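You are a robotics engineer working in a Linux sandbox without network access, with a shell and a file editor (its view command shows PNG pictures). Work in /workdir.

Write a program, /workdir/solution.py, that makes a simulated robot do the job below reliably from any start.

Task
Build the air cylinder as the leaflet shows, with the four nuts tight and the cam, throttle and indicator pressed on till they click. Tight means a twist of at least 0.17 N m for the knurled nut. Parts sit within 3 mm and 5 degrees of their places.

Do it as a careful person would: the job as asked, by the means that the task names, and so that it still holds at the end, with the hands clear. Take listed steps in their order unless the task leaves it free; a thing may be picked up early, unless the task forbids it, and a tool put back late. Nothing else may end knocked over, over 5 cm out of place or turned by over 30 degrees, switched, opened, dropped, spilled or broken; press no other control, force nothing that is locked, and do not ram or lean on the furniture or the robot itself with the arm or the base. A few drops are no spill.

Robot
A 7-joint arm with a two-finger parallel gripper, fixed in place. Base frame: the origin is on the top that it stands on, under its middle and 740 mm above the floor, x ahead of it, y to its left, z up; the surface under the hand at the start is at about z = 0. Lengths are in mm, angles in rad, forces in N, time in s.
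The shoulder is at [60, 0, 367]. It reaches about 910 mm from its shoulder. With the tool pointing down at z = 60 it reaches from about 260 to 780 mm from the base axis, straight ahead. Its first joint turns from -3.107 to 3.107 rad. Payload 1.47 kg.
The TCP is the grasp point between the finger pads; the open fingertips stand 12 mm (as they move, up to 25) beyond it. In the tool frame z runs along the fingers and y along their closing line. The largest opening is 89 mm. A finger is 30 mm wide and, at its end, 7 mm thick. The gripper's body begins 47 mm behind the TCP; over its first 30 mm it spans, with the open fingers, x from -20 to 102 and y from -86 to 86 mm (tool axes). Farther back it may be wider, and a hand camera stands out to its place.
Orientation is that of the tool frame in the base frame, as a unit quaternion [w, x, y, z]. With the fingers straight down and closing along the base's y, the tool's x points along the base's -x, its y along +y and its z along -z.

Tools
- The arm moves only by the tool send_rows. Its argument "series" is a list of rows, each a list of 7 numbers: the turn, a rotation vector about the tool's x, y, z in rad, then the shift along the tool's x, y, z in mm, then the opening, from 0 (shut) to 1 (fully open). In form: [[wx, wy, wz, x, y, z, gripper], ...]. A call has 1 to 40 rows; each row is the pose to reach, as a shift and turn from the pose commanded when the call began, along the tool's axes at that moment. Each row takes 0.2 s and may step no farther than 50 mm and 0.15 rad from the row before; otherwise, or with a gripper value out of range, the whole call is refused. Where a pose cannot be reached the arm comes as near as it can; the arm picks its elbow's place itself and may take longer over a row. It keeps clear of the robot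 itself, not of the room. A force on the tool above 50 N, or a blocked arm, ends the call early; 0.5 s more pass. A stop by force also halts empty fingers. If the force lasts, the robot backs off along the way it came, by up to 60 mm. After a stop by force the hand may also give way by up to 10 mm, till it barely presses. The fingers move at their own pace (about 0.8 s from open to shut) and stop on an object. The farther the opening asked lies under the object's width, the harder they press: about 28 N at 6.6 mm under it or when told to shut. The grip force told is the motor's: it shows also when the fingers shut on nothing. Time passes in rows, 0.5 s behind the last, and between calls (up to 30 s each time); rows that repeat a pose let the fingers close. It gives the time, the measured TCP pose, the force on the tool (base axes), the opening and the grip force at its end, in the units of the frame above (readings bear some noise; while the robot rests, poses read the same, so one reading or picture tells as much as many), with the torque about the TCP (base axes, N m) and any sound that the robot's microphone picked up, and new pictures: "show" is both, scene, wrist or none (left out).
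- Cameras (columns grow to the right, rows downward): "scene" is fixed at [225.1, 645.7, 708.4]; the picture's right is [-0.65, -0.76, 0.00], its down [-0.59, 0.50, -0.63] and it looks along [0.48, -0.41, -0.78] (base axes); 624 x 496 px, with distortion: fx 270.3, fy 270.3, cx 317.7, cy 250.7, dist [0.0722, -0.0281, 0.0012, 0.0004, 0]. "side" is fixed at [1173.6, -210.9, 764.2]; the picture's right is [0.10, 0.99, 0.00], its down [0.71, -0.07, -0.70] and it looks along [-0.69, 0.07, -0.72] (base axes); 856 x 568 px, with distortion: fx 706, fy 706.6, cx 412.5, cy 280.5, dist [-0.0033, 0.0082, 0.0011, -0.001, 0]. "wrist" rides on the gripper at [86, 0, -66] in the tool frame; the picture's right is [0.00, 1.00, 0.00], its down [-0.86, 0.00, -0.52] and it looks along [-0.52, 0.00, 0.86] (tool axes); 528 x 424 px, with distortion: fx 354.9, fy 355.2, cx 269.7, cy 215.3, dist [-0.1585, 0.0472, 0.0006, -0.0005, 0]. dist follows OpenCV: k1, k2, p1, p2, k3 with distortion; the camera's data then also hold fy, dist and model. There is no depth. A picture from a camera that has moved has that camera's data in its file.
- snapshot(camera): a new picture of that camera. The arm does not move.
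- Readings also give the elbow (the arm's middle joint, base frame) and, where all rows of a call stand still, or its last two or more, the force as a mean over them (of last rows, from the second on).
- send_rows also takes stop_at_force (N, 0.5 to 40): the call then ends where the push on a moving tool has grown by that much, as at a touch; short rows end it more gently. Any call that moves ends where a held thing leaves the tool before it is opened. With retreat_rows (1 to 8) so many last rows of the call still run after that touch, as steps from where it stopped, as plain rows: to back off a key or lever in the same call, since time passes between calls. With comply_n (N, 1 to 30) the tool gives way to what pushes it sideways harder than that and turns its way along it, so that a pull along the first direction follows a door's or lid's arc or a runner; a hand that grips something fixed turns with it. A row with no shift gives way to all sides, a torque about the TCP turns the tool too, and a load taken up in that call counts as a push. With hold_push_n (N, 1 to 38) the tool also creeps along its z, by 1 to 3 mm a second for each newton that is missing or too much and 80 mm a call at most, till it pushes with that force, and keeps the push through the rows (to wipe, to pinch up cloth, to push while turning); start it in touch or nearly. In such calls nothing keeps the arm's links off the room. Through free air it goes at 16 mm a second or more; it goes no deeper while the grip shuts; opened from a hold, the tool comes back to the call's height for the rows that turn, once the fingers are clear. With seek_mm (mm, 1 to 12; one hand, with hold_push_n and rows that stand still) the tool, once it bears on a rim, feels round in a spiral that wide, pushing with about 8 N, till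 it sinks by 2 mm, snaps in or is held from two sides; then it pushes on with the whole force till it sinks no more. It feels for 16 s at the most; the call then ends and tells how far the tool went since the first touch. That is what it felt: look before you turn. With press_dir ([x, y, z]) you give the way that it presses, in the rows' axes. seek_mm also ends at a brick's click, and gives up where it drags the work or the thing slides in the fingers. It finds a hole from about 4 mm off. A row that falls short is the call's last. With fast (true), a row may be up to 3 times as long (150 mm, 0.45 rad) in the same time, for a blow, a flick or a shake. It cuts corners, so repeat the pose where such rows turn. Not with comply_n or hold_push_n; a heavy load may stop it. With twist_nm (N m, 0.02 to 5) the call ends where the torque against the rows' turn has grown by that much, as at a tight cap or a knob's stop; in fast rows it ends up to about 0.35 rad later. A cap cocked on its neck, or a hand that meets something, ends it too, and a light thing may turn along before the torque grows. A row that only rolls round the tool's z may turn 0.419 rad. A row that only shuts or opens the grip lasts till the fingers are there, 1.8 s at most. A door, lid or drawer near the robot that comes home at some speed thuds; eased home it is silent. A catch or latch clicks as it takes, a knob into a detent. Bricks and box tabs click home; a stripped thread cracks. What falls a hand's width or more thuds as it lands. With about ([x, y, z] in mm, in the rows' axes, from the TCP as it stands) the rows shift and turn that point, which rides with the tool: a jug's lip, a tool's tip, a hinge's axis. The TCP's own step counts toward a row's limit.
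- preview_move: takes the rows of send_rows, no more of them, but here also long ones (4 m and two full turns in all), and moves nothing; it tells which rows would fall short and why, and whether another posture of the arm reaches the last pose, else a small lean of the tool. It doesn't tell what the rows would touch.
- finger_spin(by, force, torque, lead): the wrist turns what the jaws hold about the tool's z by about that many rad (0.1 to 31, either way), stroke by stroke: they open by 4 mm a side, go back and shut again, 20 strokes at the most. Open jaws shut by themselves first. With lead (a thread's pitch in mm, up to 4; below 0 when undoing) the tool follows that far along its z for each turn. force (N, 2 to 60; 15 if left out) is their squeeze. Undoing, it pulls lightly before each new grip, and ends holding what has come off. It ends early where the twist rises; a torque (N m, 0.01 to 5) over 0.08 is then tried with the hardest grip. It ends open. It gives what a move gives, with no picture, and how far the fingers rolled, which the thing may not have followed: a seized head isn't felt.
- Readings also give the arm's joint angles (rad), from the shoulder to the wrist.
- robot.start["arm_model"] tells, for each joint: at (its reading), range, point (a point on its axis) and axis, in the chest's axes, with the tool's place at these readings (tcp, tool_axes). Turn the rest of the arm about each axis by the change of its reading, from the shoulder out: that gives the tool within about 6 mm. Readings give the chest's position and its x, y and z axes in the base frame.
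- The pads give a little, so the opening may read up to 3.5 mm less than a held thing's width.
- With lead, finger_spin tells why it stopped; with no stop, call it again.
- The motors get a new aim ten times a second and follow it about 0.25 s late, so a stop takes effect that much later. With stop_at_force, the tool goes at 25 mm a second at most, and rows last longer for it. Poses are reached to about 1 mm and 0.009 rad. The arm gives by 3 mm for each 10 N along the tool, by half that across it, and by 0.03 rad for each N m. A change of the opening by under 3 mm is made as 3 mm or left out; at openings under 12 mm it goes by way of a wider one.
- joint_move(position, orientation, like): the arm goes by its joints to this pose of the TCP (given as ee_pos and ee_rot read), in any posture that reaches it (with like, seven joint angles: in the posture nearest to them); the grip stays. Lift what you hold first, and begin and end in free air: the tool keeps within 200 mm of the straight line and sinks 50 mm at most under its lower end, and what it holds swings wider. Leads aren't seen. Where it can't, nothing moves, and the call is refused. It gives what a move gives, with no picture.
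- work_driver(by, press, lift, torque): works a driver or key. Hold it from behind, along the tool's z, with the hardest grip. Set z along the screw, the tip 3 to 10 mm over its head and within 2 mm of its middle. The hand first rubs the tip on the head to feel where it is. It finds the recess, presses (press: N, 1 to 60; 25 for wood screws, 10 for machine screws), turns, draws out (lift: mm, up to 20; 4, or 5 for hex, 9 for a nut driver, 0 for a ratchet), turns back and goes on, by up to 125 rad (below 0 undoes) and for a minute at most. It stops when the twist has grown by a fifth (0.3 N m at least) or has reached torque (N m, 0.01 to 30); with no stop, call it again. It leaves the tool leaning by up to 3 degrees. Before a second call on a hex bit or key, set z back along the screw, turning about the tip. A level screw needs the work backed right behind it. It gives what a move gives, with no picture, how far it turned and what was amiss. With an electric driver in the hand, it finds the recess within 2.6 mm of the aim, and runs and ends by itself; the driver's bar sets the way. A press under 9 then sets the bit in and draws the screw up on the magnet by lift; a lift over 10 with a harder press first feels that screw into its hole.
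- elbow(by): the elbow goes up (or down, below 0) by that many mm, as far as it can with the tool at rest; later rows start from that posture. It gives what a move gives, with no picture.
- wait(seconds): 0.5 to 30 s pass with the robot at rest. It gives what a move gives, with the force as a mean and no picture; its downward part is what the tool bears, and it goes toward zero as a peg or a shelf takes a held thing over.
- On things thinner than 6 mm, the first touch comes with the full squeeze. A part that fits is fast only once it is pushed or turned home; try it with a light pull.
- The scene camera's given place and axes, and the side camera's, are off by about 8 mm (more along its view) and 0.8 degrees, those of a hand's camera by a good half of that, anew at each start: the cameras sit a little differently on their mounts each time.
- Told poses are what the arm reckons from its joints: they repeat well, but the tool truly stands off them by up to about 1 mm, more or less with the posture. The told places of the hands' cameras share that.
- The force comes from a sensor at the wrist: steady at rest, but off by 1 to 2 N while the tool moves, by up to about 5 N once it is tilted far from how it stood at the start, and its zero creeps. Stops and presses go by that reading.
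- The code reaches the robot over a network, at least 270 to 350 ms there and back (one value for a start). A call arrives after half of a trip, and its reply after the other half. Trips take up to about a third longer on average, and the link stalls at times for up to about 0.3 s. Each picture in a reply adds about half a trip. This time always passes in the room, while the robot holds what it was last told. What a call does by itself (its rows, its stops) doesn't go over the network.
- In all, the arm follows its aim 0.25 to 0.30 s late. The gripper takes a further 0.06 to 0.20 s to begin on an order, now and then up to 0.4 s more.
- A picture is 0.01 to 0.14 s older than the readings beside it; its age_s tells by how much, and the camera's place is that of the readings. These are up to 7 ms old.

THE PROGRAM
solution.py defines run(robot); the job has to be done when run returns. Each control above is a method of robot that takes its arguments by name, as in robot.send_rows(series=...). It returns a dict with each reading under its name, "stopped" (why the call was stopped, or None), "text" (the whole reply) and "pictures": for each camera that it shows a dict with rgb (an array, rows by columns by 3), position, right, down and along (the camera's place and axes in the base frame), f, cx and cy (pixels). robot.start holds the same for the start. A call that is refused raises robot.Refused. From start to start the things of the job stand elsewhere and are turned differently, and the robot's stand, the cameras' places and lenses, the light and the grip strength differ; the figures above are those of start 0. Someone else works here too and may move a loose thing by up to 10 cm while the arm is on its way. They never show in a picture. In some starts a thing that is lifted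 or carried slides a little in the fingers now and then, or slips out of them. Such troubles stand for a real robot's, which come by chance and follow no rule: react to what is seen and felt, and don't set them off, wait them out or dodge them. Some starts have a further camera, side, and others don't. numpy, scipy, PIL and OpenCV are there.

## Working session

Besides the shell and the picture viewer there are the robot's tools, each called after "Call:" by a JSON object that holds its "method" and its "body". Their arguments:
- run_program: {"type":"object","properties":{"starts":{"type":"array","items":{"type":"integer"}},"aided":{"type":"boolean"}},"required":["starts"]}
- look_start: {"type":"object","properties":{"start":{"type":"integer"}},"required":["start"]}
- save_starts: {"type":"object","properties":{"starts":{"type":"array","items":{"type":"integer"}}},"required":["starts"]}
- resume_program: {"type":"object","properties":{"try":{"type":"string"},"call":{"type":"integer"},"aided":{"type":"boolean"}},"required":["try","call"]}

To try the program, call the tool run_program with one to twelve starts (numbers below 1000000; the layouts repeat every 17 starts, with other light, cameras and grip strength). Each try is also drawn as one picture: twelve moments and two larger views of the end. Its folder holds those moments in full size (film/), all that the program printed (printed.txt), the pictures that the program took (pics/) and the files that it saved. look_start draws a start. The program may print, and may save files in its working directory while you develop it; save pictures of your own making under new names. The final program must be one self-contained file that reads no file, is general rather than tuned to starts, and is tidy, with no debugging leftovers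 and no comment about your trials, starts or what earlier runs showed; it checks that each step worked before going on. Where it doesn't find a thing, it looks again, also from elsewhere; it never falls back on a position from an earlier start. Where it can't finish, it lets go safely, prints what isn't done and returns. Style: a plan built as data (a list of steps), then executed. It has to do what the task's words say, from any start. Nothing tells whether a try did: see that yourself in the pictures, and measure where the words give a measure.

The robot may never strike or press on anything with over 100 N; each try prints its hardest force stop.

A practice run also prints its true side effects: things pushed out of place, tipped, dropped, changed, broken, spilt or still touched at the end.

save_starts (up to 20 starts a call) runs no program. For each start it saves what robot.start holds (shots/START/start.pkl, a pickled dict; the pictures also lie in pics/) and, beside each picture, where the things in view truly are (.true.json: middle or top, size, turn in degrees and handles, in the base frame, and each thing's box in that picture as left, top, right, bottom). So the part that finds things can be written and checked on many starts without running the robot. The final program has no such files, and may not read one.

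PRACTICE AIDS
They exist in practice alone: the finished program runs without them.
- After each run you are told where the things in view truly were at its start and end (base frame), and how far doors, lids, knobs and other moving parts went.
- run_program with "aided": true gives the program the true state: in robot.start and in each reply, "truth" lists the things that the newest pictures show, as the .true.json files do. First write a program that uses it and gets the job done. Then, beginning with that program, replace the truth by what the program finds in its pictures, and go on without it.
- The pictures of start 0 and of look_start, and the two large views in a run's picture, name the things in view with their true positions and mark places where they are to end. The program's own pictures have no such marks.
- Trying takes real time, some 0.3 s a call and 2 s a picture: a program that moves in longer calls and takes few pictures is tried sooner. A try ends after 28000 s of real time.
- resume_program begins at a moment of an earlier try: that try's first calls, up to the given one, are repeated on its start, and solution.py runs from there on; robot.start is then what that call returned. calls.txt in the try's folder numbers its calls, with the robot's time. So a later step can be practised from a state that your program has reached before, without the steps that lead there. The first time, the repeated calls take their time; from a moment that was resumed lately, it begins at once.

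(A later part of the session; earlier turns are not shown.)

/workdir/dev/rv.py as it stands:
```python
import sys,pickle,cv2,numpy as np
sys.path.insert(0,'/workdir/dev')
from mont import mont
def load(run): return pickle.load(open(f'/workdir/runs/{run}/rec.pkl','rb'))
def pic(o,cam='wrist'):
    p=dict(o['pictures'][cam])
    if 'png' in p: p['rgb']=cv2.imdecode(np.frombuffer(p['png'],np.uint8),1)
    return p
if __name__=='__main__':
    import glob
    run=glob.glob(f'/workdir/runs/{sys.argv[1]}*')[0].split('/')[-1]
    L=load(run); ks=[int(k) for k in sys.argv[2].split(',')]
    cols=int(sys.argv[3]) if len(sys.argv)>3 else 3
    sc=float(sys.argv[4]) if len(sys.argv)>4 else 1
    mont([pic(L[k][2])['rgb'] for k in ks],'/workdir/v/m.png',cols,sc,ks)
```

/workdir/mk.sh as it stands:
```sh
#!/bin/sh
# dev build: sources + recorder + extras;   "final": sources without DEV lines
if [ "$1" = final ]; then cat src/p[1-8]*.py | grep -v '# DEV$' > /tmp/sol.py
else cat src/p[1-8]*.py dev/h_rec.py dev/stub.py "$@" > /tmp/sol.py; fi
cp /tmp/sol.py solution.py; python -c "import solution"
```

```bash
cd /workdir && cat src/p8_job.py
```

```text
# ---------------------------------------------------------------- the job

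HOME = np.array([580, 0, 400])  # a place in free air
TRIES = 5               # of one step
HANDLINGS = 7           # how often a part is reached for in one try
NUT_TIPS = 124.5        # the height of the fingertips round a nut
NUT_OPENING = 26.5      # that lets the fingers swing past the cap's boss
NUT_SWING = 2.6         # of the hand, either way from its azimuth
NUT_STROKES, NUT_ROUNDS = 40, 4
NUT_GIVE = 0.35         # a nut that turns farther than this till it meets the cap was loose
SEATED = 0.13           # the twist at which a nut has met the cap
TIGHT = (0.25, 0.21)    # the twist aimed at, and the one that does where the pads slip first; 0.17 is asked for


class Job:
    """The actions that the plan is made of. Each checks its own outcome and raises Trouble if that is amiss."""

    def __init__(self, robot):
        self.arm = Arm(robot)
        self.table = Table()
        self.planner = Planner(self.arm, self.table)
        self.lookout = Lookout(self.arm, self.table, self.planner)
        self.part = self.move = None    # what the hand holds, and how

    # ---- moving

    def check(self, arrived=True):
        """After a move: the held part is still there, and the arm got where it should."""
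        if self.part and ("left the tool" in self.arm.stopped or self.arm.gap < self.move.width - 5):
            part, self.part = self.part, None
            part.pose, part.lost = self.arm.pose @ self.move.held, True
            raise Trouble(f"the {part.name} slipped out")
        if not arrived or "blocked" in self.arm.stopped:
            raise Trouble(f"the arm did not get there: {self.arm.stopped or 'it fell short'}")

    def travel(self, goal, opening=None):
        """Go to a pose, or as near above it as is clear of things."""
        points = self.move.points(self.part.kind) if self.part else EMPTY_HAND
        poses, _ = self.planner.route(self.arm.aim, self.arm.joints, goal, points, self.part)
        self.check(self.arm.follow(poses, opening))

    def feel(self, goal, force=5, step=5.0):
        """Go gently towards a pose. True if nothing was touched on the way."""
        free = self.arm.go(goal, step, rest=1, stop_at_force=force)
        self.check()
        return free

    def rise(self):
        """Lift the hand straight up till its fingers are above all that stands near."""
        depth = Terrain(self.table.solids(), 10).depth(apply(self.arm.aim, EMPTY_HAND))
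        self.arm.go(raised(self.arm.aim, np.clip(depth + 15, 20, 120)), 12)
        self.check(not self.arm.stopped)

    def settle(self):
        """Bring the arm from any posture to the middle of the table, with the camera outwards and the elbow up."""
        arm = self.arm
        _, azimuth, height, roll, _ = arm.kinematics.polar(arm.aim)
        roll = min((roll + k * math.tau for k in (-1, 0, 1)), key=lambda turn: abs(turn + arm.joints[6]))
        arm.go(raised(arm.aim, HOME[2] - height), opening=MAX_GAP)
        start = arm.aim[:3, 3]
        arm.follow([hand_pose(start + (HOME - start) * share, (azimuth + roll) * (1 - share))
                    for share in np.linspace(0, 1, 31)[1:]])
        arm.unfold(hand_pose(HOME, 0))

    def straighten(self):
        """Bring the elbow back up where it has drifted aside, as it does in the course of many moves."""
        arm, home = self.arm, hand_pose(HOME, 0)
        plain = arm.kinematics.solve(arm.aim)
        if plain is None or np.abs(plain - arm.joints).max() > 0.7:
            arm.follow(self.planner.route(arm.aim, arm.joints, home, EMPTY_HAND)[0])
            self.check(not arm.stopped and arm.pose[2, 3] > HOME[2] - 120)
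            arm.unfold(home)

    # ---- handling

    def take(self, part, move):
        """Pick a part up. False if that did not come off, so that it has to be looked at and planned anew."""
        arm, planned = self.arm, part.pose
        part.failed.append(move.pick)
        self.travel(raised(move.entry, 60), MAX_GAP)
        if not self.lookout.spot(part, 3.0):
            return False
        change = part.pose @ inverse(planned)
        if not alike(change @ move.pick, move.pick, 6, 0.15):
            part.failed.pop()
            return False
        move = replace(move, pick=change @ move.pick, entry=change @ move.entry)
        arm.jaws(move.opening)
        if self.feel(move.entry) and (alike(move.entry, move.pick) or self.feel(move.pick)) and self.lookout.spot(part, 2.0):
            held = centred(inverse(arm.pose) @ part.pose)
            arm.jaws(0)
            note("H", held[:3, 3], move.held[:3, 3], arm.gap)  # DEV
            if abs(arm.gap - move.width + 1) < 3.5:
                self.part, self.move = part, replace(move, held=held)
                if self.feel(raised(move.pick, 8), 12):
                    self.check(arm.go(raised(move.entry, 22), 8))
                    self.move = replace(self.move, held=self.lookout.track_held(arm.look(), part.kind, self.move))
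                    return True
                self.part = None
            arm.jaws(move.opening)
        note("not taken", arm.stopped, arm.gap)  # DEV
        part.lost = True
        arm.go(arm.aim @ inverse(move.pick) @ move.entry, 10)
        self.rise()
        return False

    def put_down(self, place):
        """Leave the held part on the table."""
        self.travel(raised(place, 20))
        if self.feel(raised(place, 5)):
            self.feel(raised(place, -2.5), 3, 1.5)
        part, self.part = self.part, None
        part.pose = rested(part.kind, self.arm.pose @ self.move.held)
        self.arm.jaws(self.move.opening)
        self.rise()

    def insert(self, step):
        """Lower the held part into its place, feeling round for the way in where it catches."""
        arm, table, lookout, kind = self.arm, self.table, self.lookout, self.part.kind
        yaw = yaw_and_pitch(self.move.place)[0] - heading(table.base[:3, 0])

        def at(height):
            return placing(self.move.held, apply(table.base, (*step.at, height)), heading(table.base[:3, 0]) + yaw)

        def level():
            return (arm.pose @ self.move.held)[2, 3]

        def astray():
            return apart((arm.pose @ self.move.held)[:3, 3], apply(table.base, (*step.at, 0)))

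        self.travel(at(step.entry + 20))
        for width in (3, 5, 6):
            self.feel(at(step.entry + 9))
            view = arm.look()
            self.move = replace(self.move, held=lookout.track_held(view, kind, self.move))
            if not lookout.track_base(view, [(kind.shape, view.tool @ self.move.held)]):
                raise Trouble("the base is not where it was")
            if self.feel(at(step.entry + 2.5), 5, 4):
                self.feel(at(step.release - 2), 3.5, 2)
            note("probe", apply(inverse(table.base), (arm.pose @ self.move.held)[:3, 3]), arm.force)  # DEV
            if level() > step.release + 1.8:
                self.feel(at(step.release - 2), 7, 1.2)
                note("push", apply(inverse(table.base), (arm.pose @ self.move.held)[:3, 3]), arm.force)  # DEV
            if level() > step.release + 1.8:
                arm.seek(width, 8)
                note("seek", apply(inverse(table.base), (arm.pose @ self.move.held)[:3, 3]), arm.force, arm.stopped)  # DEV
                self.check()
            if level() < step.release + 1.8 and astray() < width + 1.5:
                return
            self.check(arm.go(raised(arm.aim, step.entry + 12 - level()), 5))
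        raise Trouble(f"the {step.name} does not go in")

    def bring(self, step):
        """Take a step's part, by way of the table where one grasp does not do, and lower it into its place."""
        for _ in range(HANDLINGS):
            part = self.lookout.locate(step.name)
            self.straighten()
            move = self.planner.next_move(part, step)
            note("move", step.name, self.arm.kinematics.polar(move.pick), self.arm.kinematics.polar(move.place), move.final)  # DEV
            if not self.take(part, move):
                continue
            if move.final:
                self.insert(step)
                self.part = None
                self.table.build(part, step)
                return
            self.put_down(move.place)
        raise Trouble(f"the {step.name} cannot be taken up rightly")

    def let_go(self, spare):
        self.arm.jaws(self.arm.gap + spare)
        self.rise()

    def confirm(self, step):
        """See that a step's part sits in its place."""
        views = itertools.chain([self.arm.look()], self.lookout.views_of_seat(step))
        if not self.lookout.is_seated(step, views, 0.36):
            self.table.unbuild(step)
            raise Trouble(f"the {step.name} is not in its place")

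    # ---- nuts

    def round_nut(self, rod, roll):
        """The hand's pose round a nut that is on its rod."""
        middle = apply(self.table.base, (*rod, NUT_TIPS + fingertips(KINDS["nut"].grips[0].width)))
        return hand_pose(middle, heading(middle - self.arm.kinematics.shoulder) + roll)

    def reach_nut(self, rod):
        """Bring the open fingers round a nut, at the sides where there is most room. Gives the hand's roll."""
        outward = heading(apply(self.table.base, (*rod, 0)) - self.table.base[:3, 3])
        roll = (outward - self.arm.kinematics.polar(self.table.base)[1] + 0.5 + QUARTER) % math.pi - QUARTER
        self.travel(raised(self.round_nut(rod, roll), 25), NUT_OPENING + 6)
        self.lookout.track_base(self.arm.look())
        if not self.feel(self.round_nut(rod, roll)):
            raise Trouble("the hand does not get round the nut")
        return roll

    def run_down(self, rod, most, rolls, speed):
        """Turn the nut between the fingers in strokes between two rolls of the hand, till it meets the cap.

        Tells how far it went, which is most at the most.
        """
        arm, turned = self.arm, 0.0
        for _ in range(NUT_STROKES):
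            before = arm.kinematics.polar(arm.aim)[3]
            arm.jaws(0)
            if abs(arm.gap - KINDS["nut"].grips[0].width + 1) > 3.5:
                raise Trouble("there is no nut between the fingers")
            free = arm.roll(min(before - self.planner.utmost_roll(rolls[1]), most - turned), speed, twist_nm=SEATED)
            after = arm.kinematics.polar(arm.aim)[3]
            turned += before - after
            astray = (arm.pose - self.round_nut(rod, after))[:3, 3] * (1, 1, 0)
            if np.linalg.norm(astray) > 1.5:  # the rod has drawn the hand aside, so the base has shifted
                self.table.base = shifted(self.table.base, astray)
            note("stroke", round(turned, 2), astray, arm.force, arm.gap, arm.joints, arm.stopped[:40])  # DEV
            if "torque grew" in arm.stopped or turned > most - 0.1:
                return turned
            back = self.planner.utmost_roll(rolls[0])
            self.check(free and arm.roll(after - back, opening=NUT_OPENING))
            arm.go(self.round_nut(rod, back), 3)
        raise Trouble("the nut does not come down")

    def tighten_nut(self, rod):
        """Turn a nut till it bears the full twist. True if it does and was no longer loose."""
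        roll = self.reach_nut(rod)
        turned = self.run_down(rod, 12, (roll, roll - 1), 0.1)
        if turned > NUT_GIVE:
            self.arm.jaws(NUT_OPENING)
            self.arm.go(self.round_nut(rod, roll))
        tight = any(self.arm.twist_home(torque) for torque in TIGHT)
        note("twist", rod, turned, self.arm.stopped, self.arm.gap)  # DEV
        self.rise()
        return tight and turned < NUT_GIVE

    # ---- the actions of the plan

    def survey(self, step):
        self.settle()
        self.lookout.survey()

    def set_in(self, step):
        if step not in self.table.built:
            self.bring(step)
            self.let_go(12)
        self.confirm(step)

    def screw_on(self, step):
        if step in self.table.built:
            self.reach_nut(step.at)
        else:
            self.bring(step)
        self.run_down(step.at, step.turn, (NUT_SWING, -NUT_SWING), 0.4)
        self.let_go(5)
        self.confirm(step)

    def tighten(self, step):
        """Tighten the nuts crosswise, so that the cap stays level, till a further round finds them all tight."""
        self.straighten()
        for number in range(NUT_ROUNDS):
            held = [self.tighten_nut(rod) for rod in RODS]
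            if number and all(held):
                return
        raise Trouble("the nuts do not stay tight")

    def press_on(self, step):
        """Set a part in and press it home with the shut fingers, till it clicks."""
        arm = self.arm
        if step not in self.table.built:
            self.bring(step)
            self.let_go(12)
        self.confirm(step)
        touch = self.planner.pressing(apply(self.table.base @ step.seat, UP * KINDS[step.name].height))
        self.travel(raised(touch, 15), 0)
        if self.feel(raised(touch, -4), 4, 2):
            self.table.unbuild(step)
            raise Trouble(f"the {step.name} is not in its place")
        note("touch", arm.pose[2, 3] - touch[2, 3], arm.force)  # DEV
        for force in (28, 36):
            arm.go(raised(arm.aim, -22), 1, stop_at_force=force)
            note("pressed", arm.pose[2, 3] - touch[2, 3], arm.force, arm.clicks)  # DEV
            arm.go(raised(touch, 2), 3)
            if arm.clicks:
                break
        self.rise()
        if not arm.clicks:
            raise Trouble(f"the {step.name} does not click")
        self.confirm(step)

    def stand_back(self, step):
        """Move the hand clear, and see that the parts that show from outside are still in their places."""
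        views = list(self.lookout.views_of(apply(self.table.base, (0, -15, 100)), 280, SIDES[::2]))
        self.check(self.arm.go(raised(self.arm.aim, 40)))
        outside = [done for done in self.table.built if done.home > 90 or done.at in PORTS]
        missing = [done.name for done in outside if not self.lookout.is_seated(done, views, 0.3)]
        if missing:
            raise Trouble(f"not seen in place: {', '.join(missing)}")

    # ---- trouble

    def clear_hand(self):
        """Put back what the hand holds, and lift the hand clear."""
        if self.part:
            self.put_down(raised(self.move.entry, self.move.pick[2, 3] - self.move.entry[2, 3]))
        else:
            self.let_go(8)

    def recover(self, step):
        """Clear the hand, make sure of the base, and see whether a lost part has fallen into its place."""
        table = self.table
        self.clear_hand()
        if step.action is Job.survey:
            return
        self.straighten()
        self.lookout.refind_base()
        for part in table.loose:
            if part.lost and part.name == step.name and apart(part.middle, (table.base @ step.seat)[:3, 3]) < 30:
                if self.lookout.is_seated(step, self.lookout.views_of_seat(step), 0.5, (0, 3, 6)):
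                    table.build(part, step)
                    return

    def perform(self, step):
        """Do a step, trying again after trouble. Gives None once it is done, else what went wrong last."""
        trouble, self.arm.clicks = None, 0
        for _ in range(TRIES):
            try:
                if trouble:
                    self.recover(step)
                step.action(self, step)
                return None
            except Trouble as error:
                trouble = error
                note("TROUBLE", trouble)  # DEV
        return trouble


# ---------------------------------------------------------------- the plan

@dataclass(frozen=True)
class Step:
    """One thing to do. Places are in the frame of the base, and heights are those of the part's foot."""
    action: object
    name: str
    at: tuple = AXIS
    entry: float = 0        # where the part first meets the assembly
    release: float = 0      # where the hand has done lowering it
    home: float = 0
    turn: float = 0         # how far a nut is run down at the most
    needed: bool = True     # by the steps that follow

    @property
    def seat(self):
        return planar(*self.at, 0, self.home)

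    def __str__(self):
        return f"{self.action.__name__.replace('_', ' ')}: {self.name}"


PLAN = [
    Step(Job.survey, "table"),
    Step(Job.set_in, "barrel", AXIS, 35, 30, 30),
    Step(Job.set_in, "piston", AXIS, 100, 35, 35),
    Step(Job.set_in, "sleeve", AXIS, 163, 97, 51),
    Step(Job.set_in, "spring", AXIS, 163, 78, 51),
    Step(Job.set_in, "cap", AXIS, 163, 95, 95),
    # The first nut stops just short of the cap, which it would tip if it bore on it alone.
    Step(Job.screw_on, "nut", RODS[0], ROD_TOP, 120, 114, turn=35.5),
    *(Step(Job.screw_on, "nut", rod, ROD_TOP, 120, 114, turn=50) for rod in RODS[1:]),
    Step(Job.tighten, "nuts"),
    Step(Job.set_in, "bush", AXIS, 163, 116, 116),
    Step(Job.press_on, "cam", AXIS, 163, 154, 153, needed=False),
    Step(Job.press_on, "throttle", THROTTLE_PORT, PORT_TOP, 37, 32, needed=False),
    Step(Job.press_on, "indicator", INDICATOR_PORT, PORT_TOP, 37, 32, needed=False),
    Step(Job.stand_back, "cylinder"),
]


def run(robot):
    job, undone = Job(robot), list(PLAN)
    for step in PLAN:
        trouble = job.perform(step)
        note("DONE", str(step), trouble)  # DEV
        if trouble is None:
            undone.remove(step)
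            continue
        print(f"Gave up on '{step}': {trouble}.")
        for _ in range(2):
            with contextlib.suppress(Trouble):
                job.clear_hand()
        if step.needed:
            break
    print("Not done: " + "; ".join(map(str, undone)) if undone else "The air cylinder is built.")
```

```bash
cd /workdir && ./mk.sh && cat dev/h_rec.py dev/stub.py dev/scan.py
```

```text
# ---- development harness
import pickle as _pk, time as _tm, traceback as _tb
REPLAY = None
LIMIT_S, LIMIT_CALLS = 3000, 1200
class Watchdog(BaseException): pass
class Rec:
    def __init__(s, robot):
        s._r = robot; s.Refused = robot.Refused; s.start = robot.start; s.old = []; s.t0 = _tm.time(); s.n = 0; s.t = 0
        if REPLAY:
            old = _pk.load(open(f'/workdir/runs/{REPLAY[0]}/rec.pkl', 'rb')); k = 0
            for e in old:
                if isinstance(e[2], dict):
                    for p in e[2].get('pictures', {}).values():
                        if 'png' in p: p['rgb'] = cv2.imdecode(np.frombuffer(p['png'], np.uint8), 1)
                s.old.append(e)
                if len(s.old) > 1 and isinstance(e[2], dict): k += 1
                if k == REPLAY[1]: break
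            s.start = s.old.pop(0)[2]
        s.log = [('start', {}, s.start)]
    def __getattr__(s, name):
        def call(**kw):
            if _tm.time() - s.t0 > LIMIT_S or s.n > LIMIT_CALLS: raise Watchdog()
            if s.old:
                was, kw0, o = s.old.pop(0)
                assert was == name, f'replay differs at {s.n + 1}: {was} vs {name}'
                if isinstance(o, str):
                    s.log.append((name, kw0, o)); raise s.Refused(o)
                kw = kw0
            else:
                try: o = getattr(s._r, name)(**kw)
                except s.Refused as e:
                    s.log.append((name, kw, 'REFUSED ' + str(e))); raise
            s.n += 1; s.t = o.get('t', s.t); s.log.append((name, kw, o)); return o
        return call
    def save(s):
        for _, _, o in s.log:
            if isinstance(o, dict):
                for p in o.get('pictures', {}).values():
                    if not isinstance(p['rgb'], bytes): p['png'] = p.get('png') or cv2.imencode('.png', p['rgb'])[1].tobytes(); p['rgb'] = b''
        _pk.dump(s.log, open('rec.pkl', 'wb'))
np.set_printoptions(precision=2, suppress=True, linewidth=200)

ROBOT=None; NOTES=[]
def note(tag,*a):
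    R=ROBOT; NOTES.append(f'[{R.n} t={R.t:.0f} rt={_tm.time()-R.t0:.0f} cpu={_tm.process_time()-R.c0:.0f}] '+' '.join(map(str,(tag,*a))))
    if tag in('TROUBLE',): print(NOTES[-1][:160])
def tname(t): return t['name'].split()[-1]
def lasttruth():
    return next((e[2].get('truth',[]) for e in ROBOT.log[::-1] if isinstance(e[2],dict) and e[0]=='snapshot'),[])
_run=run
def run(robot):
    global ROBOT
    ROBOT=Rec(robot); ROBOT.c0=_tm.process_time()
    try: _run(ROBOT)
    except BaseException: _tb.print_exc(); NOTES.append(_tb.format_exc())
    open('notes.txt','w').write('\n'.join(NOTES)+'\n'); print(f'calls {ROBOT.n} t {ROBOT.t:.0f} rt {_tm.time()-ROBOT.t0:.0f}')
    ROBOT.save()
import sys,glob,re; sys.path.insert(0,'/workdir/dev')
from rv import load
import numpy as np
for d in sorted(glob.glob(f'/workdir/runs/{sys.argv[1]}*')):
    L=load(d.split('/')[-1]); out=[]; heard={}
    F=max((np.linalg.norm(o['force']),k) for k,(n,kw,o) in enumerate(L) if isinstance(o,dict) and 'force' in o)
    for k,(n,kw,o) in enumerate(L):
        if isinstance(o,str): out.append(f'{k} {o[:80]}'); continue
        t=o.get('text','')
        if 'leant' in t or 'blocked' in (o.get('stopped') or ''): out.append(f'{k} LEANT')
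        if o.get('heard'): heard.setdefault(o['heard'][:40],[]).append(k)
    N=open(d+'/notes.txt').read()
    print(d.split('/')[-1],'maxF',round(F[0]),F[1],out,heard,{w:N.count('] '+w) for w in('seek','push','not taken','knocked','examined','ease','TROUBLE','twist') if '] '+w in N},'joint_move',sum(n=='joint_move' for n,_,_ in L))
```

Call:
{"method": "run_program", "body": {"starts": [223,224,225,226,227,230,231,233,234,235,236,237], "aided": true}}

```text
start 223: the program ran to its end; ended at 1288 s after 507 calls; force stops 0; side effects: none; picture: runs/025_start223/film.png
truly, at the start (base frame, mm): cylinder base middle [455.0, -203.0, 63.0], turned 135.0 degrees; cylinder barrel middle [555.0, -7.0, 35.0], turned -27.0 degrees; piston middle [709.0, -154.0, 64.0], turned 179.0 degrees; stop sleeve middle [609.0, -215.0, 10.0], turned 23.0 degrees; return spring middle [625.0, -139.0, 22.0], turned -163.0 degrees; front cap middle [626.0, -332.0, 18.0], turned 110.0 degrees; guide bush middle [779.0, -419.0, 12.0], turned -120.0 degrees; knurled nut middle [523.0, -297.0, 9.0], turned -180.0 degrees; knurled nut middle [538.0, -78.0, 9.0], turned 170.0 degrees; knurled nut middle [498.0, 34.0, 9.0], turned -13.0 degrees; knurled nut middle [381.0, -104.0, 9.0], turned 69.0 degrees; trip cam middle [319.0, -75.0, 12.0], turned 86.0 degrees; air throttle middle [360.0, 90.0, 9.0], turned 111.0 degrees; pressure indicator middle [341.0, 12.0, 8.0], turned 174.0 degrees; leaflet middle [223.0, -365.0, 133.0], turned 138.0 degrees; fitting holder middle [258.0, -25.0, 9.0], turned 135.0 degrees
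truly, at the end (base frame, mm): cylinder base middle [455.0, -204.0, 63.0], turned 134.0 degrees; cylinder barrel middle [444.0, -214.0, 65.0], turned -71.0 degrees; piston middle [444.0, -215.0, 99.0], turned 148.0 degrees; stop sleeve middle [444.0, -214.0, 61.0], turned -17.0 degrees; return spring middle [443.0, -213.0, 73.0], turned 165.0 degrees; front cap middle [443.0, -214.0, 112.0], turned 135.0 degrees; guide bush middle [444.0, -214.0, 128.0], turned 170.0 degrees; knurled nut middle [444.0, -254.0, 122.0], turned 141.0 degrees; knurled nut middle [404.0, -214.0, 122.0], turned 100.0 degrees; knurled nut middle [484.0, -214.0, 122.0], turned -87.0 degrees; knurled nut middle [444.0, -174.0, 122.0], turned 0.0 degrees; trip cam middle [444.0, -215.0, 165.0], turned 57.0 degrees; air throttle middle [504.0, -186.0, 56.0], turned 87.0 degrees; pressure indicator middle [473.0, -155.0, 53.0], turned 32.0 degrees; leaflet middle [223.0, -365.0, 133.0], turned 138.0 degrees; fitting holder middle [258.0, -25.0, 9.0], turned 135.0 degrees
The air cylinder is built.
calls 507 t 1288 rt 1336

start 224: the program ran to its end; ended at 1279 s after 511 calls; force stops 0; side effects: none; picture: runs/025_start224/film.png
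truly, at the start (base frame, mm): cylinder base middle [321.0, -223.0, 63.0], turned 158.0 degrees; cylinder barrel middle [486.0, -72.0, 35.0], turned 53.0 degrees; piston middle [553.0, -436.0, 64.0], turned -69.0 degrees; stop sleeve middle [602.0, -398.0, 10.0], turned 4.0 degrees; return spring middle [456.0, -273.0, 22.0], turned 143.0 degrees; front cap middle [674.0, -328.0, 18.0], turned 17.0 degrees; guide bush middle [508.0, -251.0, 12.0], turned -154.0 degrees; knurled nut middle [626.0, -198.0, 9.0], turned 26.0 degrees; knurled nut middle [298.0, -72.0, 9.0], turned -40.0 degrees; knurled nut middle [532.0, -123.0, 9.0], turned -6.0 degrees; knurled nut middle [431.0, -12.0, 9.0], turned 65.0 degrees; trip cam middle [148.0, -138.0, 12.0], turned -153.0 degrees; air throttle middle [241.0, 29.0, 9.0], turned 129.0 degrees; pressure indicator middle [381.0, -87.0, 8.0], turned 43.0 degrees; leaflet middle [144.0, -395.0, 133.0], turned 134.0 degrees; fitting holder middle [187.0, -95.0, 9.0], turned 135.0 degrees
truly, at the end (base frame, mm): cylinder base middle [319.0, -224.0, 63.0], turned 157.0 degrees; cylinder barrel middle [313.0, -238.0, 65.0], turned 39.0 degrees; piston middle [314.0, -239.0, 99.0], turned -50.0 degrees; stop sleeve middle [314.0, -239.0, 61.0], turned 3.0 degrees; return spring middle [314.0, -240.0, 73.0], turned 153.0 degrees; front cap middle [314.0, -238.0, 112.0], turned -23.0 degrees; guide bush middle [314.0, -239.0, 128.0], turned -131.0 degrees; knurled nut middle [350.0, -223.0, 122.0], turned -6.0 degrees; knurled nut middle [328.0, -274.0, 122.0], turned -74.0 degrees; knurled nut middle [298.0, -201.0, 122.0], turned -45.0 degrees; knurled nut middle [277.0, -253.0, 122.0], turned 10.0 degrees; trip cam middle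 [314.0, -239.0, 165.0], turned -129.0 degrees; air throttle middle [358.0, -189.0, 56.0], turned 11.0 degrees; pressure indicator middle [317.0, -172.0, 53.0], turned 68.0 degrees; leaflet middle [144.0, -395.0, 133.0], turned 134.0 degrees; fitting holder middle [187.0, -95.0, 9.0], turned 135.0 degrees
The air cylinder is built.
calls 511 t 1279 rt 1427

start 225: the program ran to its end; ended at 1456 s after 598 calls; force stops 0; side effects: none; picture: runs/025_start225/film.png
truly, at the start (base frame, mm): cylinder base middle [385.0, -284.0, 63.0], turned -130.0 degrees; cylinder barrel middle [563.0, -327.0, 35.0], turned 155.0 degrees; piston middle [549.0, -638.0, 64.0], turned -68.0 degrees; stop sleeve middle [608.0, -587.0, 10.0], turned 171.0 degrees; return spring middle [209.0, -353.0, 22.0], turned 102.0 degrees; front cap middle [642.0, -492.0, 18.0], turned 3.0 degrees; guide bush middle [297.0, -427.0, 12.0], turned -119.0 degrees; knurled nut middle [292.0, -211.0, 9.0], turned -139.0 degrees; knurled nut middle [395.0, -148.0, 9.0], turned -79.0 degrees; knurled nut middle [479.0, -354.0, 9.0], turned 128.0 degrees; knurled nut middle [200.0, -130.0, 9.0], turned 171.0 degrees; trip cam middle [314.0, -153.0, 12.0], turned 128.0 degrees; air throttle middle [252.0, -65.0, 9.0], turned 83.0 degrees; pressure indicator middle [349.0, -38.0, 8.0], turned 174.0 degrees
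truly, at the end (base frame, mm): cylinder base middle [382.0, -285.0, 63.0], turned -131.0 degrees; cylinder barrel middle [393.0, -295.0, 65.0], turned 168.0 degrees; piston middle [393.0, -295.0, 99.0], turned -55.0 degrees; stop sleeve middle [394.0, -296.0, 61.0], turned 151.0 degrees; return spring middle [394.0, -295.0, 73.0], turned 123.0 degrees; front cap middle [393.0, -295.0, 112.0], turned -41.0 degrees; guide bush middle [393.0, -295.0, 128.0], turned -97.0 degrees; knurled nut middle [354.0, -297.0, 122.0], turned -137.0 degrees; knurled nut middle [397.0, -334.0, 122.0], turned -125.0 degrees; knurled nut middle [433.0, -291.0, 122.0], turned 103.0 degrees; knurled nut middle [391.0, -255.0, 122.0], turned 155.0 degrees; trip cam middle [393.0, -295.0, 165.0], turned 119.0 degrees; air throttle middle [361.0, -237.0, 56.0], turned 72.0 degrees; pressure indicator middle [332.0, -271.0, 53.0], turned -121.0 degrees; fitting holder middle [152.0, -201.0, 9.0], turned 135.0 degrees; leaflet middle [122.0, -542.0, 133.0], turned 142.0 degrees
[54 t=154 rt=192 cpu=19] TROUBLE the arm did not get there: it fell short
[342 t=797 rt=866 cpu=31] TROUBLE the nut slipped out
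The air cylinder is built.
calls 598 t 1456 rt 1499

start 226: the program ran to its end; ended at 1293 s after 517 calls; force stops 0; side effects: none; picture: runs/025_start226/film.png
truly, at the start (base frame, mm): cylinder base middle [428.0, -255.0, 63.0], turned 59.0 degrees; cylinder barrel middle [740.0, -285.0, 35.0], turned 150.0 degrees; piston middle [513.0, -432.0, 64.0], turned -30.0 degrees; stop sleeve middle [443.0, -418.0, 10.0], turned -43.0 degrees; return spring middle [263.0, -315.0, 22.0], turned -167.0 degrees; front cap middle [584.0, -324.0, 18.0], turned 72.0 degrees; guide bush middle [330.0, -173.0, 12.0], turned -53.0 degrees; knurled nut middle [228.0, 8.0, 9.0], turned -65.0 degrees; knurled nut middle [382.0, -99.0, 9.0], turned -127.0 degrees; knurled nut middle [409.0, 2.0, 9.0], turned 124.0 degrees; knurled nut middle [552.0, -124.0, 9.0], turned -78.0 degrees; trip cam middle [519.0, -174.0, 12.0], turned -167.0 degrees; air throttle middle [348.0, -38.0, 9.0], turned -82.0 degrees; pressure indicator middle [162.0, 18.0, 8.0], turned 136.0 degrees; leaflet middle [164.0, -440.0, 133.0], turned 132.0 degrees; fitting holder middle [187.0, -95.0, 9.0], turned 135.0 degrees
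truly, at the end (base frame, mm): cylinder base middle [426.0, -254.0, 63.0], turned 59.0 degrees; cylinder barrel middle [414.0, -247.0, 65.0], turned 142.0 degrees; piston middle [414.0, -247.0, 99.0], turned -18.0 degrees; stop sleeve middle [414.0, -247.0, 61.0], turned -39.0 degrees; return spring middle [414.0, -248.0, 73.0], turned -136.0 degrees; front cap middle [414.0, -247.0, 112.0], turned 59.0 degrees; guide bush middle [414.0, -248.0, 128.0], turned -93.0 degrees; knurled nut middle [423.0, -285.0, 122.0], turned -128.0 degrees; knurled nut middle [375.0, -257.0, 122.0], turned -164.0 degrees; knurled nut middle [404.0, -208.0, 122.0], turned 57.0 degrees; knurled nut middle [452.0, -237.0, 122.0], turned -137.0 degrees; trip cam middle [414.0, -247.0, 165.0], turned -177.0 degrees; air throttle middle [456.0, -297.0, 56.0], turned 27.0 degrees; pressure indicator middle [478.0, -259.0, 53.0], turned 41.0 degrees; leaflet middle [164.0, -440.0, 133.0], turned 132.0 degrees; fitting holder middle [187.0, -95.0, 9.0], turned 135.0 degrees
The air cylinder is built.
calls 517 t 1292 rt 1365

start 227: the program ran to its end; ended at 1437 s after 557 calls; force stops 0; side effects: none; picture: runs/025_start227/film.png
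truly, at the start (base frame, mm): cylinder base middle [483.0, 248.0, 63.0], turned -6.0 degrees; cylinder barrel middle [736.0, 109.0, 35.0], turned -53.0 degrees; piston middle [641.0, 211.0, 64.0], turned -49.0 degrees; stop sleeve middle [636.0, -38.0, 10.0], turned -152.0 degrees; return spring middle [826.0, 294.0, 22.0], turned -164.0 degrees; front cap middle [798.0, 11.0, 18.0], turned -20.0 degrees; guide bush middle [604.0, 329.0, 12.0], turned -104.0 degrees; knurled nut middle [637.0, 155.0, 9.0], turned 172.0 degrees; knurled nut middle [382.0, 131.0, 9.0], turned 121.0 degrees; knurled nut middle [365.0, 62.0, 9.0], turned 160.0 degrees; knurled nut middle [462.0, 119.0, 9.0], turned -36.0 degrees; trip cam middle [396.0, 8.0, 12.0], turned -116.0 degrees; air throttle middle [220.0, 245.0, 9.0], turned -82.0 degrees; pressure indicator middle [314.0, 275.0, 8.0], turned -82.0 degrees; leaflet middle [419.0, -196.0, 133.0], turned -179.0 degrees; fitting holder middle [250.0, 65.0, 9.0], turned 180.0 degrees
truly, at the end (base frame, mm): cylinder base middle [483.0, 247.0, 63.0], turned -6.0 degrees; cylinder barrel middle [484.0, 263.0, 65.0], turned -68.0 degrees; piston middle [484.0, 262.0, 99.0], turned -74.0 degrees; stop sleeve middle [484.0, 263.0, 61.0], turned -145.0 degrees; return spring middle [484.0, 261.0, 73.0], turned 166.0 degrees; front cap middle [484.0, 262.0, 112.0], turned -6.0 degrees; guide bush middle [484.0, 262.0, 128.0], turned -179.0 degrees; knurled nut middle [515.0, 288.0, 122.0], turned 117.0 degrees; knurled nut middle [509.0, 232.0, 122.0], turned 49.0 degrees; knurled nut middle [454.0, 237.0, 122.0], turned 113.0 degrees; knurled nut middle [459.0, 293.0, 122.0], turned -84.0 degrees; trip cam middle [484.0,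 262.0, 165.0], turned -116.0 degrees; air throttle middle [456.0, 203.0, 56.0], turned -63.0 degrees; pressure indicator middle [500.0, 199.0, 53.0], turned -49.0 degrees; fitting holder middle [250.0, 65.0, 9.0], turned 180.0 degrees
[121 t=283 rt=252 cpu=24] TROUBLE the cap slipped out
[432 t=1142 rt=1239 cpu=34] TROUBLE the bush slipped out
The air cylinder is built.
calls 557 t 1437 rt 1510

start 230: the program ran to its end; ended at 1523 s after 581 calls; force stops 0; side effects: none; picture: runs/025_start230/film.png
truly, at the start (base frame, mm): cylinder base middle [536.0, -135.0, 63.0], turned 111.0 degrees; cylinder barrel middle [799.0, -368.0, 35.0], turned -81.0 degrees; piston middle [506.0, -382.0, 64.0], turned -152.0 degrees; stop sleeve middle [685.0, -214.0, 10.0], turned -27.0 degrees; return spring middle [571.0, -272.0, 22.0], turned -28.0 degrees; front cap middle [790.0, -241.0, 18.0], turned -42.0 degrees; guide bush middle [613.0, -329.0, 12.0], turned -43.0 degrees; knurled nut middle [407.0, 5.0, 9.0], turned 154.0 degrees; knurled nut middle [460.0, -17.0, 9.0], turned -77.0 degrees; knurled nut middle [365.0, 97.0, 9.0], turned -133.0 degrees; knurled nut middle [343.0, 165.0, 9.0], turned -113.0 degrees; trip cam middle [531.0, 41.0, 12.0], turned -118.0 degrees; air throttle middle [370.0, -168.0, 9.0], turned -133.0 degrees; pressure indicator middle [467.0, -313.0, 8.0], turned 134.0 degrees; fitting holder middle [293.0, -60.0, 9.0], turned 135.0 degrees; leaflet middle [223.0, -363.0, 133.0], turned 129.0 degrees
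truly, at the end (base frame, mm): cylinder base middle [534.0, -135.0, 63.0], turned 111.0 degrees; cylinder barrel middle [520.0, -141.0, 65.0], turned -91.0 degrees; piston middle [521.0, -140.0, 99.0], turned -91.0 degrees; stop sleeve middle [521.0, -141.0, 61.0], turned 34.0 degrees; return spring middle [522.0, -139.0, 73.0], turned 12.0 degrees; front cap middle [521.0, -141.0, 112.0], turned 20.0 degrees; guide bush middle [521.0, -141.0, 128.0], turned 19.0 degrees; knurled nut middle [536.0, -105.0, 122.0], turned 125.0 degrees; knurled nut middle [504.0, -177.0, 122.0], turned -82.0 degrees; knurled nut middle [484.0, -124.0, 122.0], turned -163.0 degrees; knurled nut middle [556.0, -157.0, 122.0], turned -151.0 degrees; trip cam middle [521.0, -140.0, 165.0], turned -104.0 degrees; air throttle middle [586.0, -139.0, 56.0], turned 55.0 degrees; pressure indicator middle [570.0, -98.0, 53.0], turned 20.0 degrees; fitting holder middle [293.0, -60.0, 9.0], turned 135.0 degrees; leaflet middle [223.0, -363.0, 133.0], turned 129.0 degrees
The air cylinder is built.
calls 581 t 1522 rt 1625

start 231: the program ran to its end; ended at 1646 s after 667 calls; force stops 0; side effects: none; picture: runs/025_start231/film.png
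truly, at the start (base frame, mm): cylinder base middle [332.0, -304.0, 63.0], turned -82.0 degrees; cylinder barrel middle [624.0, -478.0, 35.0], turned 108.0 degrees; piston middle [477.0, -439.0, 64.0], turned 14.0 degrees; stop sleeve middle [505.0, -495.0, 10.0], turned 58.0 degrees; return spring middle [588.0, -277.0, 22.0], turned -48.0 degrees; front cap middle [718.0, -406.0, 18.0], turned -110.0 degrees; guide bush middle [623.0, -571.0, 12.0], turned -14.0 degrees; knurled nut middle [274.0, -160.0, 9.0], turned -128.0 degrees; knurled nut middle [294.0, -99.0, 9.0], turned 118.0 degrees; knurled nut middle [351.0, -2.0, 9.0], turned -102.0 degrees; knurled nut middle [248.0, 11.0, 9.0], turned 84.0 degrees; trip cam middle [370.0, -144.0, 12.0], turned -158.0 degrees; air throttle middle [456.0, -240.0, 9.0], turned 144.0 degrees; pressure indicator middle [168.0, -234.0, 8.0], turned 81.0 degrees; leaflet middle [148.0, -464.0, 133.0], turned 135.0 degrees; fitting holder middle [187.0, -166.0, 9.0], turned 135.0 degrees
truly, at the end (base frame, mm): cylinder base middle [332.0, -304.0, 63.0], turned -82.0 degrees; cylinder barrel middle [346.0, -301.0, 65.0], turned 66.0 degrees; piston middle [346.0, -302.0, 99.0], turned -22.0 degrees; stop sleeve middle [347.0, -302.0, 61.0], turned 33.0 degrees; return spring middle [346.0, -301.0, 73.0], turned -96.0 degrees; front cap middle [346.0, -301.0, 112.0], turned -172.0 degrees; guide bush middle [346.0, -302.0, 128.0], turned -51.0 degrees; knurled nut middle [370.0, -270.0, 122.0], turned 156.0 degrees; knurled nut middle [323.0, -333.0, 122.0], turned -61.0 degrees; knurled nut middle [378.0, -325.0, 122.0], turned 142.0 degrees; knurled nut middle [315.0, -278.0, 122.0], turned -35.0 degrees; trip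 cam middle [346.0, -302.0, 165.0], turned 144.0 degrees; air throttle middle [282.0, -288.0, 56.0], turned -147.0 degrees; pressure indicator middle [168.0, -234.0, 8.0], turned 81.0 degrees; leaflet middle [148.0, -464.0, 133.0], turned 135.0 degrees; fitting holder middle [187.0, -166.0, 9.0], turned 135.0 degrees
[203 t=461 rt=408 cpu=23] TROUBLE the nut slipped out
[604 t=1487 rt=1510 cpu=67] TROUBLE there is no way to take the indicator
[617 t=1520 rt=1540 cpu=76] TROUBLE there is no way to take the indicator
[630 t=1553 rt=1569 cpu=84] TROUBLE there is no way to take the indicator
[643 t=1585 rt=1595 cpu=93] TROUBLE there is no way to take the indicator
[656 t=1618 rt=1622 cpu=102] TROUBLE there is no way to take the indicator
Gave up on 'press on: indicator': there is no way to take the indicator.
Not done: press on: indicator
calls 667 t 1646 rt 1640

start 233: the program ran to its end; ended at 1395 s after 560 calls; force stops 0; side effects: none; picture: runs/025_start233/film.png
truly, at the start (base frame, mm): cylinder base middle [405.0, -158.0, 63.0], turned -108.0 degrees; cylinder barrel middle [596.0, -143.0, 35.0], turned -56.0 degrees; piston middle [716.0, -440.0, 64.0], turned 129.0 degrees; stop sleeve middle [497.0, -337.0, 10.0], turned -116.0 degrees; return spring middle [814.0, -355.0, 22.0], turned -56.0 degrees; front cap middle [632.0, -338.0, 18.0], turned 168.0 degrees; guide bush middle [458.0, 65.0, 12.0], turned 28.0 degrees; knurled nut middle [573.0, -218.0, 9.0], turned 27.0 degrees; knurled nut middle [386.0, 9.0, 9.0], turned 157.0 degrees; knurled nut middle [272.0, 207.0, 9.0], turned -147.0 degrees; knurled nut middle [544.0, 25.0, 9.0], turned -114.0 degrees; trip cam middle [296.0, 50.0, 12.0], turned 33.0 degrees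; air throttle middle [507.0, -18.0, 9.0], turned -88.0 degrees; pressure indicator middle [412.0, 111.0, 8.0], turned 39.0 degrees; leaflet middle [339.0, -411.0, 133.0], turned 141.0 degrees; fitting holder middle [293.0, -60.0, 9.0], turned 135.0 degrees
truly, at the end (base frame, mm): cylinder base middle [403.0, -159.0, 63.0], turned -109.0 degrees; cylinder barrel middle [417.0, -164.0, 65.0], turned -60.0 degrees; piston middle [418.0, -164.0, 99.0], turned 151.0 degrees; stop sleeve middle [418.0, -164.0, 61.0], turned -87.0 degrees; return spring middle [418.0, -165.0, 73.0], turned -84.0 degrees; front cap middle [417.0, -164.0, 112.0], turned 161.0 degrees; guide bush middle [418.0, -164.0, 128.0], turned 1.0 degrees; knurled nut middle [453.0, -146.0, 122.0], turned 4.0 degrees; knurled nut middle [382.0, -181.0, 122.0], turned 90.0 degrees; knurled nut middle [400.0, -128.0, 122.0], turned 119.0 degrees; knurled nut middle [435.0, -199.0, 122.0], turned -168.0 degrees; trip cam middle [418.0, -164.0, 165.0], turned 6.0 degrees; air throttle middle [366.0, -123.0, 56.0], turned 164.0 degrees; pressure indicator middle [352.0, -165.0, 53.0], turned -174.0 degrees; leaflet middle [339.0, -411.0, 133.0], turned 141.0 degrees; fitting holder middle [293.0, -60.0, 9.0], turned 135.0 degrees
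[163 t=357 rt=293 cpu=28] TROUBLE the cap slipped out
The air cylinder is built.
calls 560 t 1395 rt 1507

start 234: the program ran to its end; ended at 1260 s after 508 calls; force stops 0; side effects: none; picture: runs/025_start234/film.png
truly, at the start (base frame, mm): cylinder base middle [420.0, -308.0, 63.0], turned -64.0 degrees; cylinder barrel middle [562.0, -266.0, 35.0], turned -62.0 degrees; piston middle [488.0, -481.0, 64.0], turned 76.0 degrees; stop sleeve middle [258.0, -210.0, 10.0], turned -120.0 degrees; return spring middle [247.0, -321.0, 22.0], turned -148.0 degrees; front cap middle [642.0, -328.0, 18.0], turned -3.0 degrees; guide bush middle [333.0, -411.0, 12.0], turned -12.0 degrees; knurled nut middle [459.0, -158.0, 9.0], turned -33.0 degrees; knurled nut middle [522.0, -139.0, 9.0], turned 157.0 degrees; knurled nut middle [335.0, -182.0, 9.0], turned 23.0 degrees; knurled nut middle [343.0, -10.0, 9.0], turned -52.0 degrees; trip cam middle [334.0, -82.0, 12.0], turned 26.0 degrees; air throttle middle [377.0, -140.0, 9.0], turned -105.0 degrees; pressure indicator middle [412.0, -49.0, 8.0], turned -178.0 degrees; fitting holder middle [187.0, -166.0, 9.0], turned 135.0 degrees
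truly, at the end (base frame, mm): cylinder base middle [420.0, -307.0, 63.0], turned -64.0 degrees; cylinder barrel middle [433.0, -300.0, 65.0], turned -97.0 degrees; piston middle [433.0, -300.0, 99.0], turned 60.0 degrees; stop sleeve middle [433.0, -300.0, 61.0], turned -130.0 degrees; return spring middle [433.0, -300.0, 73.0], turned -150.0 degrees; front cap middle [433.0, -300.0, 112.0], turned -64.0 degrees; guide bush middle [433.0, -300.0, 128.0], turned -21.0 degrees; knurled nut middle [446.0, -262.0, 122.0], turned -100.0 degrees; knurled nut middle [470.0, -313.0, 122.0], turned 60.0 degrees; knurled nut middle [420.0, -337.0, 122.0], turned -71.0 degrees; knurled nut middle [396.0, -287.0, 122.0], turned -142.0 degrees; trip cam middle [433.0, -300.0, 165.0], turned -21.0 degrees; air throttle middle [368.0, -307.0, 56.0], turned -164.0 degrees; pressure indicator middle [387.0, -347.0, 53.0], turned 119.0 degrees; leaflet middle [207.0, -513.0, 133.0], turned 138.0 degrees; fitting holder middle [187.0, -166.0, 9.0], turned 135.0 degrees
The air cylinder is built.
calls 508 t 1260 rt 1394

start 235: the program ran to its end; ended at 1540 s after 647 calls; force stops 0; side effects: none; picture: runs/025_start235/film.png
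truly, at the start (base frame, mm): cylinder base middle [538.0, 158.0, 63.0], turned -173.0 degrees; cylinder barrel middle [631.0, 305.0, 35.0], turned -65.0 degrees; piston middle [908.0, 207.0, 64.0], turned -17.0 degrees; stop sleeve middle [666.0, 124.0, 10.0], turned 28.0 degrees; return spring middle [774.0, 7.0, 22.0], turned -22.0 degrees; front cap middle [726.0, 233.0, 18.0], turned -96.0 degrees; guide bush middle [795.0, -55.0, 12.0], turned -24.0 degrees; knurled nut middle [199.0, 152.0, 9.0], turned -141.0 degrees; knurled nut middle [403.0, 136.0, 9.0], turned 105.0 degrees; knurled nut middle [335.0, 213.0, 9.0], turned -40.0 degrees; knurled nut middle [346.0, 319.0, 9.0], turned 62.0 degrees; trip cam middle [313.0, 124.0, 12.0], turned -156.0 degrees; air throttle middle [417.0, 202.0, 9.0], turned -147.0 degrees; pressure indicator middle [183.0, 231.0, 8.0], turned -167.0 degrees; fitting holder middle [250.0, 65.0, 9.0], turned 180.0 degrees
truly, at the end (base frame, mm): cylinder base middle [538.0, 157.0, 63.0], turned -174.0 degrees; cylinder barrel middle [540.0, 142.0, 65.0], turned -90.0 degrees; piston middle [540.0, 142.0, 99.0], turned -53.0 degrees; stop sleeve middle [540.0, 143.0, 61.0], turned 21.0 degrees; return spring middle [540.0, 141.0, 73.0], turned -12.0 degrees; front cap middle [539.0, 142.0, 112.0], turned -84.0 degrees; guide bush middle [540.0, 142.0, 128.0], turned -114.0 degrees; knurled nut middle [564.0, 173.0, 122.0], turned 147.0 degrees; knurled nut middle [570.0, 117.0, 122.0], turned 34.0 degrees; knurled nut middle [509.0, 167.0, 122.0], turned -123.0 degrees; knurled nut middle [515.0, 111.0, 122.0], turned -18.0 degrees; trip cam middle [540.0, 142.0, 165.0], turned -176.0 degrees; air throttle middle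 [555.0, 206.0, 56.0], turned 152.0 degrees; pressure indicator middle [511.0, 201.0, 53.0], turned -154.0 degrees; leaflet middle [395.0, -141.0, 133.0], turned 165.0 degrees; fitting holder middle [250.0, 65.0, 9.0], turned 180.0 degrees
[251 t=582 rt=634 cpu=42] TROUBLE the nut slipped out
[459 t=1116 rt=1219 cpu=50] TROUBLE the bush slipped out
[478 t=1153 rt=1250 cpu=53] TROUBLE the bush slipped out
[497 t=1194 rt=1284 cpu=56] TROUBLE the bush slipped out
The air cylinder is built.
calls 647 t 1540 rt 1618

start 236: the program ran to its end; ended at 1372 s after 558 calls; force stops 0; side effects: none; picture: runs/025_start236/film.png
truly, at the start (base frame, mm): cylinder base middle [404.0, -318.0, 63.0], turned 130.0 degrees; cylinder barrel middle [484.0, -502.0, 35.0], turned 12.0 degrees; piston middle [611.0, -441.0, 64.0], turned 48.0 degrees; stop sleeve middle [583.0, -226.0, 10.0], turned 25.0 degrees; return spring middle [300.0, -402.0, 22.0], turned 135.0 degrees; front cap middle [729.0, -423.0, 18.0], turned -34.0 degrees; guide bush middle [286.0, -144.0, 12.0], turned 18.0 degrees; knurled nut middle [232.0, -83.0, 9.0], turned -141.0 degrees; knurled nut middle [416.0, -32.0, 9.0], turned 112.0 degrees; knurled nut middle [349.0, -170.0, 9.0], turned -22.0 degrees; knurled nut middle [404.0, -127.0, 9.0], turned -70.0 degrees; trip cam middle [301.0, -290.0, 12.0], turned 10.0 degrees; air throttle middle [298.0, -52.0, 9.0], turned 82.0 degrees; pressure indicator middle [330.0, -231.0, 8.0], turned 85.0 degrees; fitting holder middle [187.0, -166.0, 9.0], turned 135.0 degrees; leaflet middle [246.0, -556.0, 133.0], turned 133.0 degrees
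truly, at the end (base frame, mm): cylinder base middle [399.0, -320.0, 63.0], turned 125.0 degrees; cylinder barrel middle [387.0, -329.0, 65.0], turned 7.0 degrees; piston middle [387.0, -329.0, 99.0], turned 32.0 degrees; stop sleeve middle [387.0, -329.0, 61.0], turned -10.0 degrees; return spring middle [387.0, -330.0, 73.0], turned 142.0 degrees; front cap middle [387.0, -329.0, 112.0], turned -55.0 degrees; guide bush middle [387.0, -329.0, 128.0], turned -2.0 degrees; knurled nut middle [348.0, -322.0, 122.0], turned 168.0 degrees; knurled nut middle [426.0, -336.0, 122.0], turned 47.0 degrees; knurled nut middle [380.0, -368.0, 122.0], turned -71.0 degrees; knurled nut middle [394.0, -290.0, 122.0], turned -140.0 degrees; trip cam middle [387.0, -329.0, 165.0], turned 11.0 degrees; air throttle middle [450.0, -311.0, 56.0], turned 80.0 degrees; pressure indicator middle [425.0, -275.0, 53.0], turned 79.0 degrees; leaflet middle [246.0, -556.0, 133.0], turned 133.0 degrees; fitting holder middle [187.0, -166.0, 9.0], turned 135.0 degrees
[316 t=741 rt=836 cpu=29] TROUBLE the base is not where it was
The air cylinder is built.
calls 558 t 1372 rt 1465

start 237: the program ran to its end; ended at 1337 s after 548 calls; force stops 0; side effects: none; picture: runs/025_start237/film.png
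truly, at the start (base frame, mm): cylinder base middle [512.0, -274.0, 63.0], turned 50.0 degrees; cylinder barrel middle [439.0, -372.0, 35.0], turned -135.0 degrees; piston middle [652.0, -240.0, 64.0], turned -157.0 degrees; stop sleeve middle [496.0, -99.0, 10.0], turned 135.0 degrees; return spring middle [457.0, -143.0, 22.0], turned -25.0 degrees; front cap middle [552.0, -581.0, 18.0], turned -3.0 degrees; guide bush middle [703.0, -389.0, 12.0], turned 68.0 degrees; knurled nut middle [196.0, 71.0, 9.0], turned 27.0 degrees; knurled nut middle [264.0, -74.0, 9.0], turned 43.0 degrees; knurled nut middle [328.0, 22.0, 9.0], turned -112.0 degrees; knurled nut middle [385.0, -153.0, 9.0], turned 179.0 degrees; trip cam middle [347.0, -32.0, 12.0], turned -43.0 degrees; air throttle middle [290.0, -293.0, 9.0], turned 37.0 degrees; pressure indicator middle [283.0, -205.0, 8.0], turned 55.0 degrees; leaflet middle [171.0, -455.0, 133.0], turned 133.0 degrees; fitting holder middle [223.0, -131.0, 9.0], turned 135.0 degrees
truly, at the end (base frame, mm): cylinder base middle [510.0, -273.0, 63.0], turned 51.0 degrees; cylinder barrel middle [499.0, -264.0, 65.0], turned -129.0 degrees; piston middle [499.0, -264.0, 99.0], turned -174.0 degrees; stop sleeve middle [499.0, -264.0, 61.0], turned 93.0 degrees; return spring middle [499.0, -264.0, 73.0], turned -48.0 degrees; front cap middle [498.0, -264.0, 112.0], turned 51.0 degrees; guide bush middle [499.0, -264.0, 128.0], turned 61.0 degrees; knurled nut middle [502.0, -303.0, 122.0], turned -68.0 degrees; knurled nut middle [538.0, -260.0, 122.0], turned -23.0 degrees; knurled nut middle [495.0, -224.0, 122.0], turned 170.0 degrees; knurled nut middle [459.0, -267.0, 122.0], turned 157.0 degrees; trip cam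 middle [499.0, -264.0, 165.0], turned -76.0 degrees; air throttle middle [532.0, -320.0, 56.0], turned -79.0 degrees; pressure indicator middle [560.0, -286.0, 53.0], turned 12.0 degrees; leaflet middle [171.0, -455.0, 133.0], turned 133.0 degrees; fitting holder middle [223.0, -131.0, 9.0], turned 135.0 degrees
The air cylinder is built.
calls 548 t 1336 rt 1463
```

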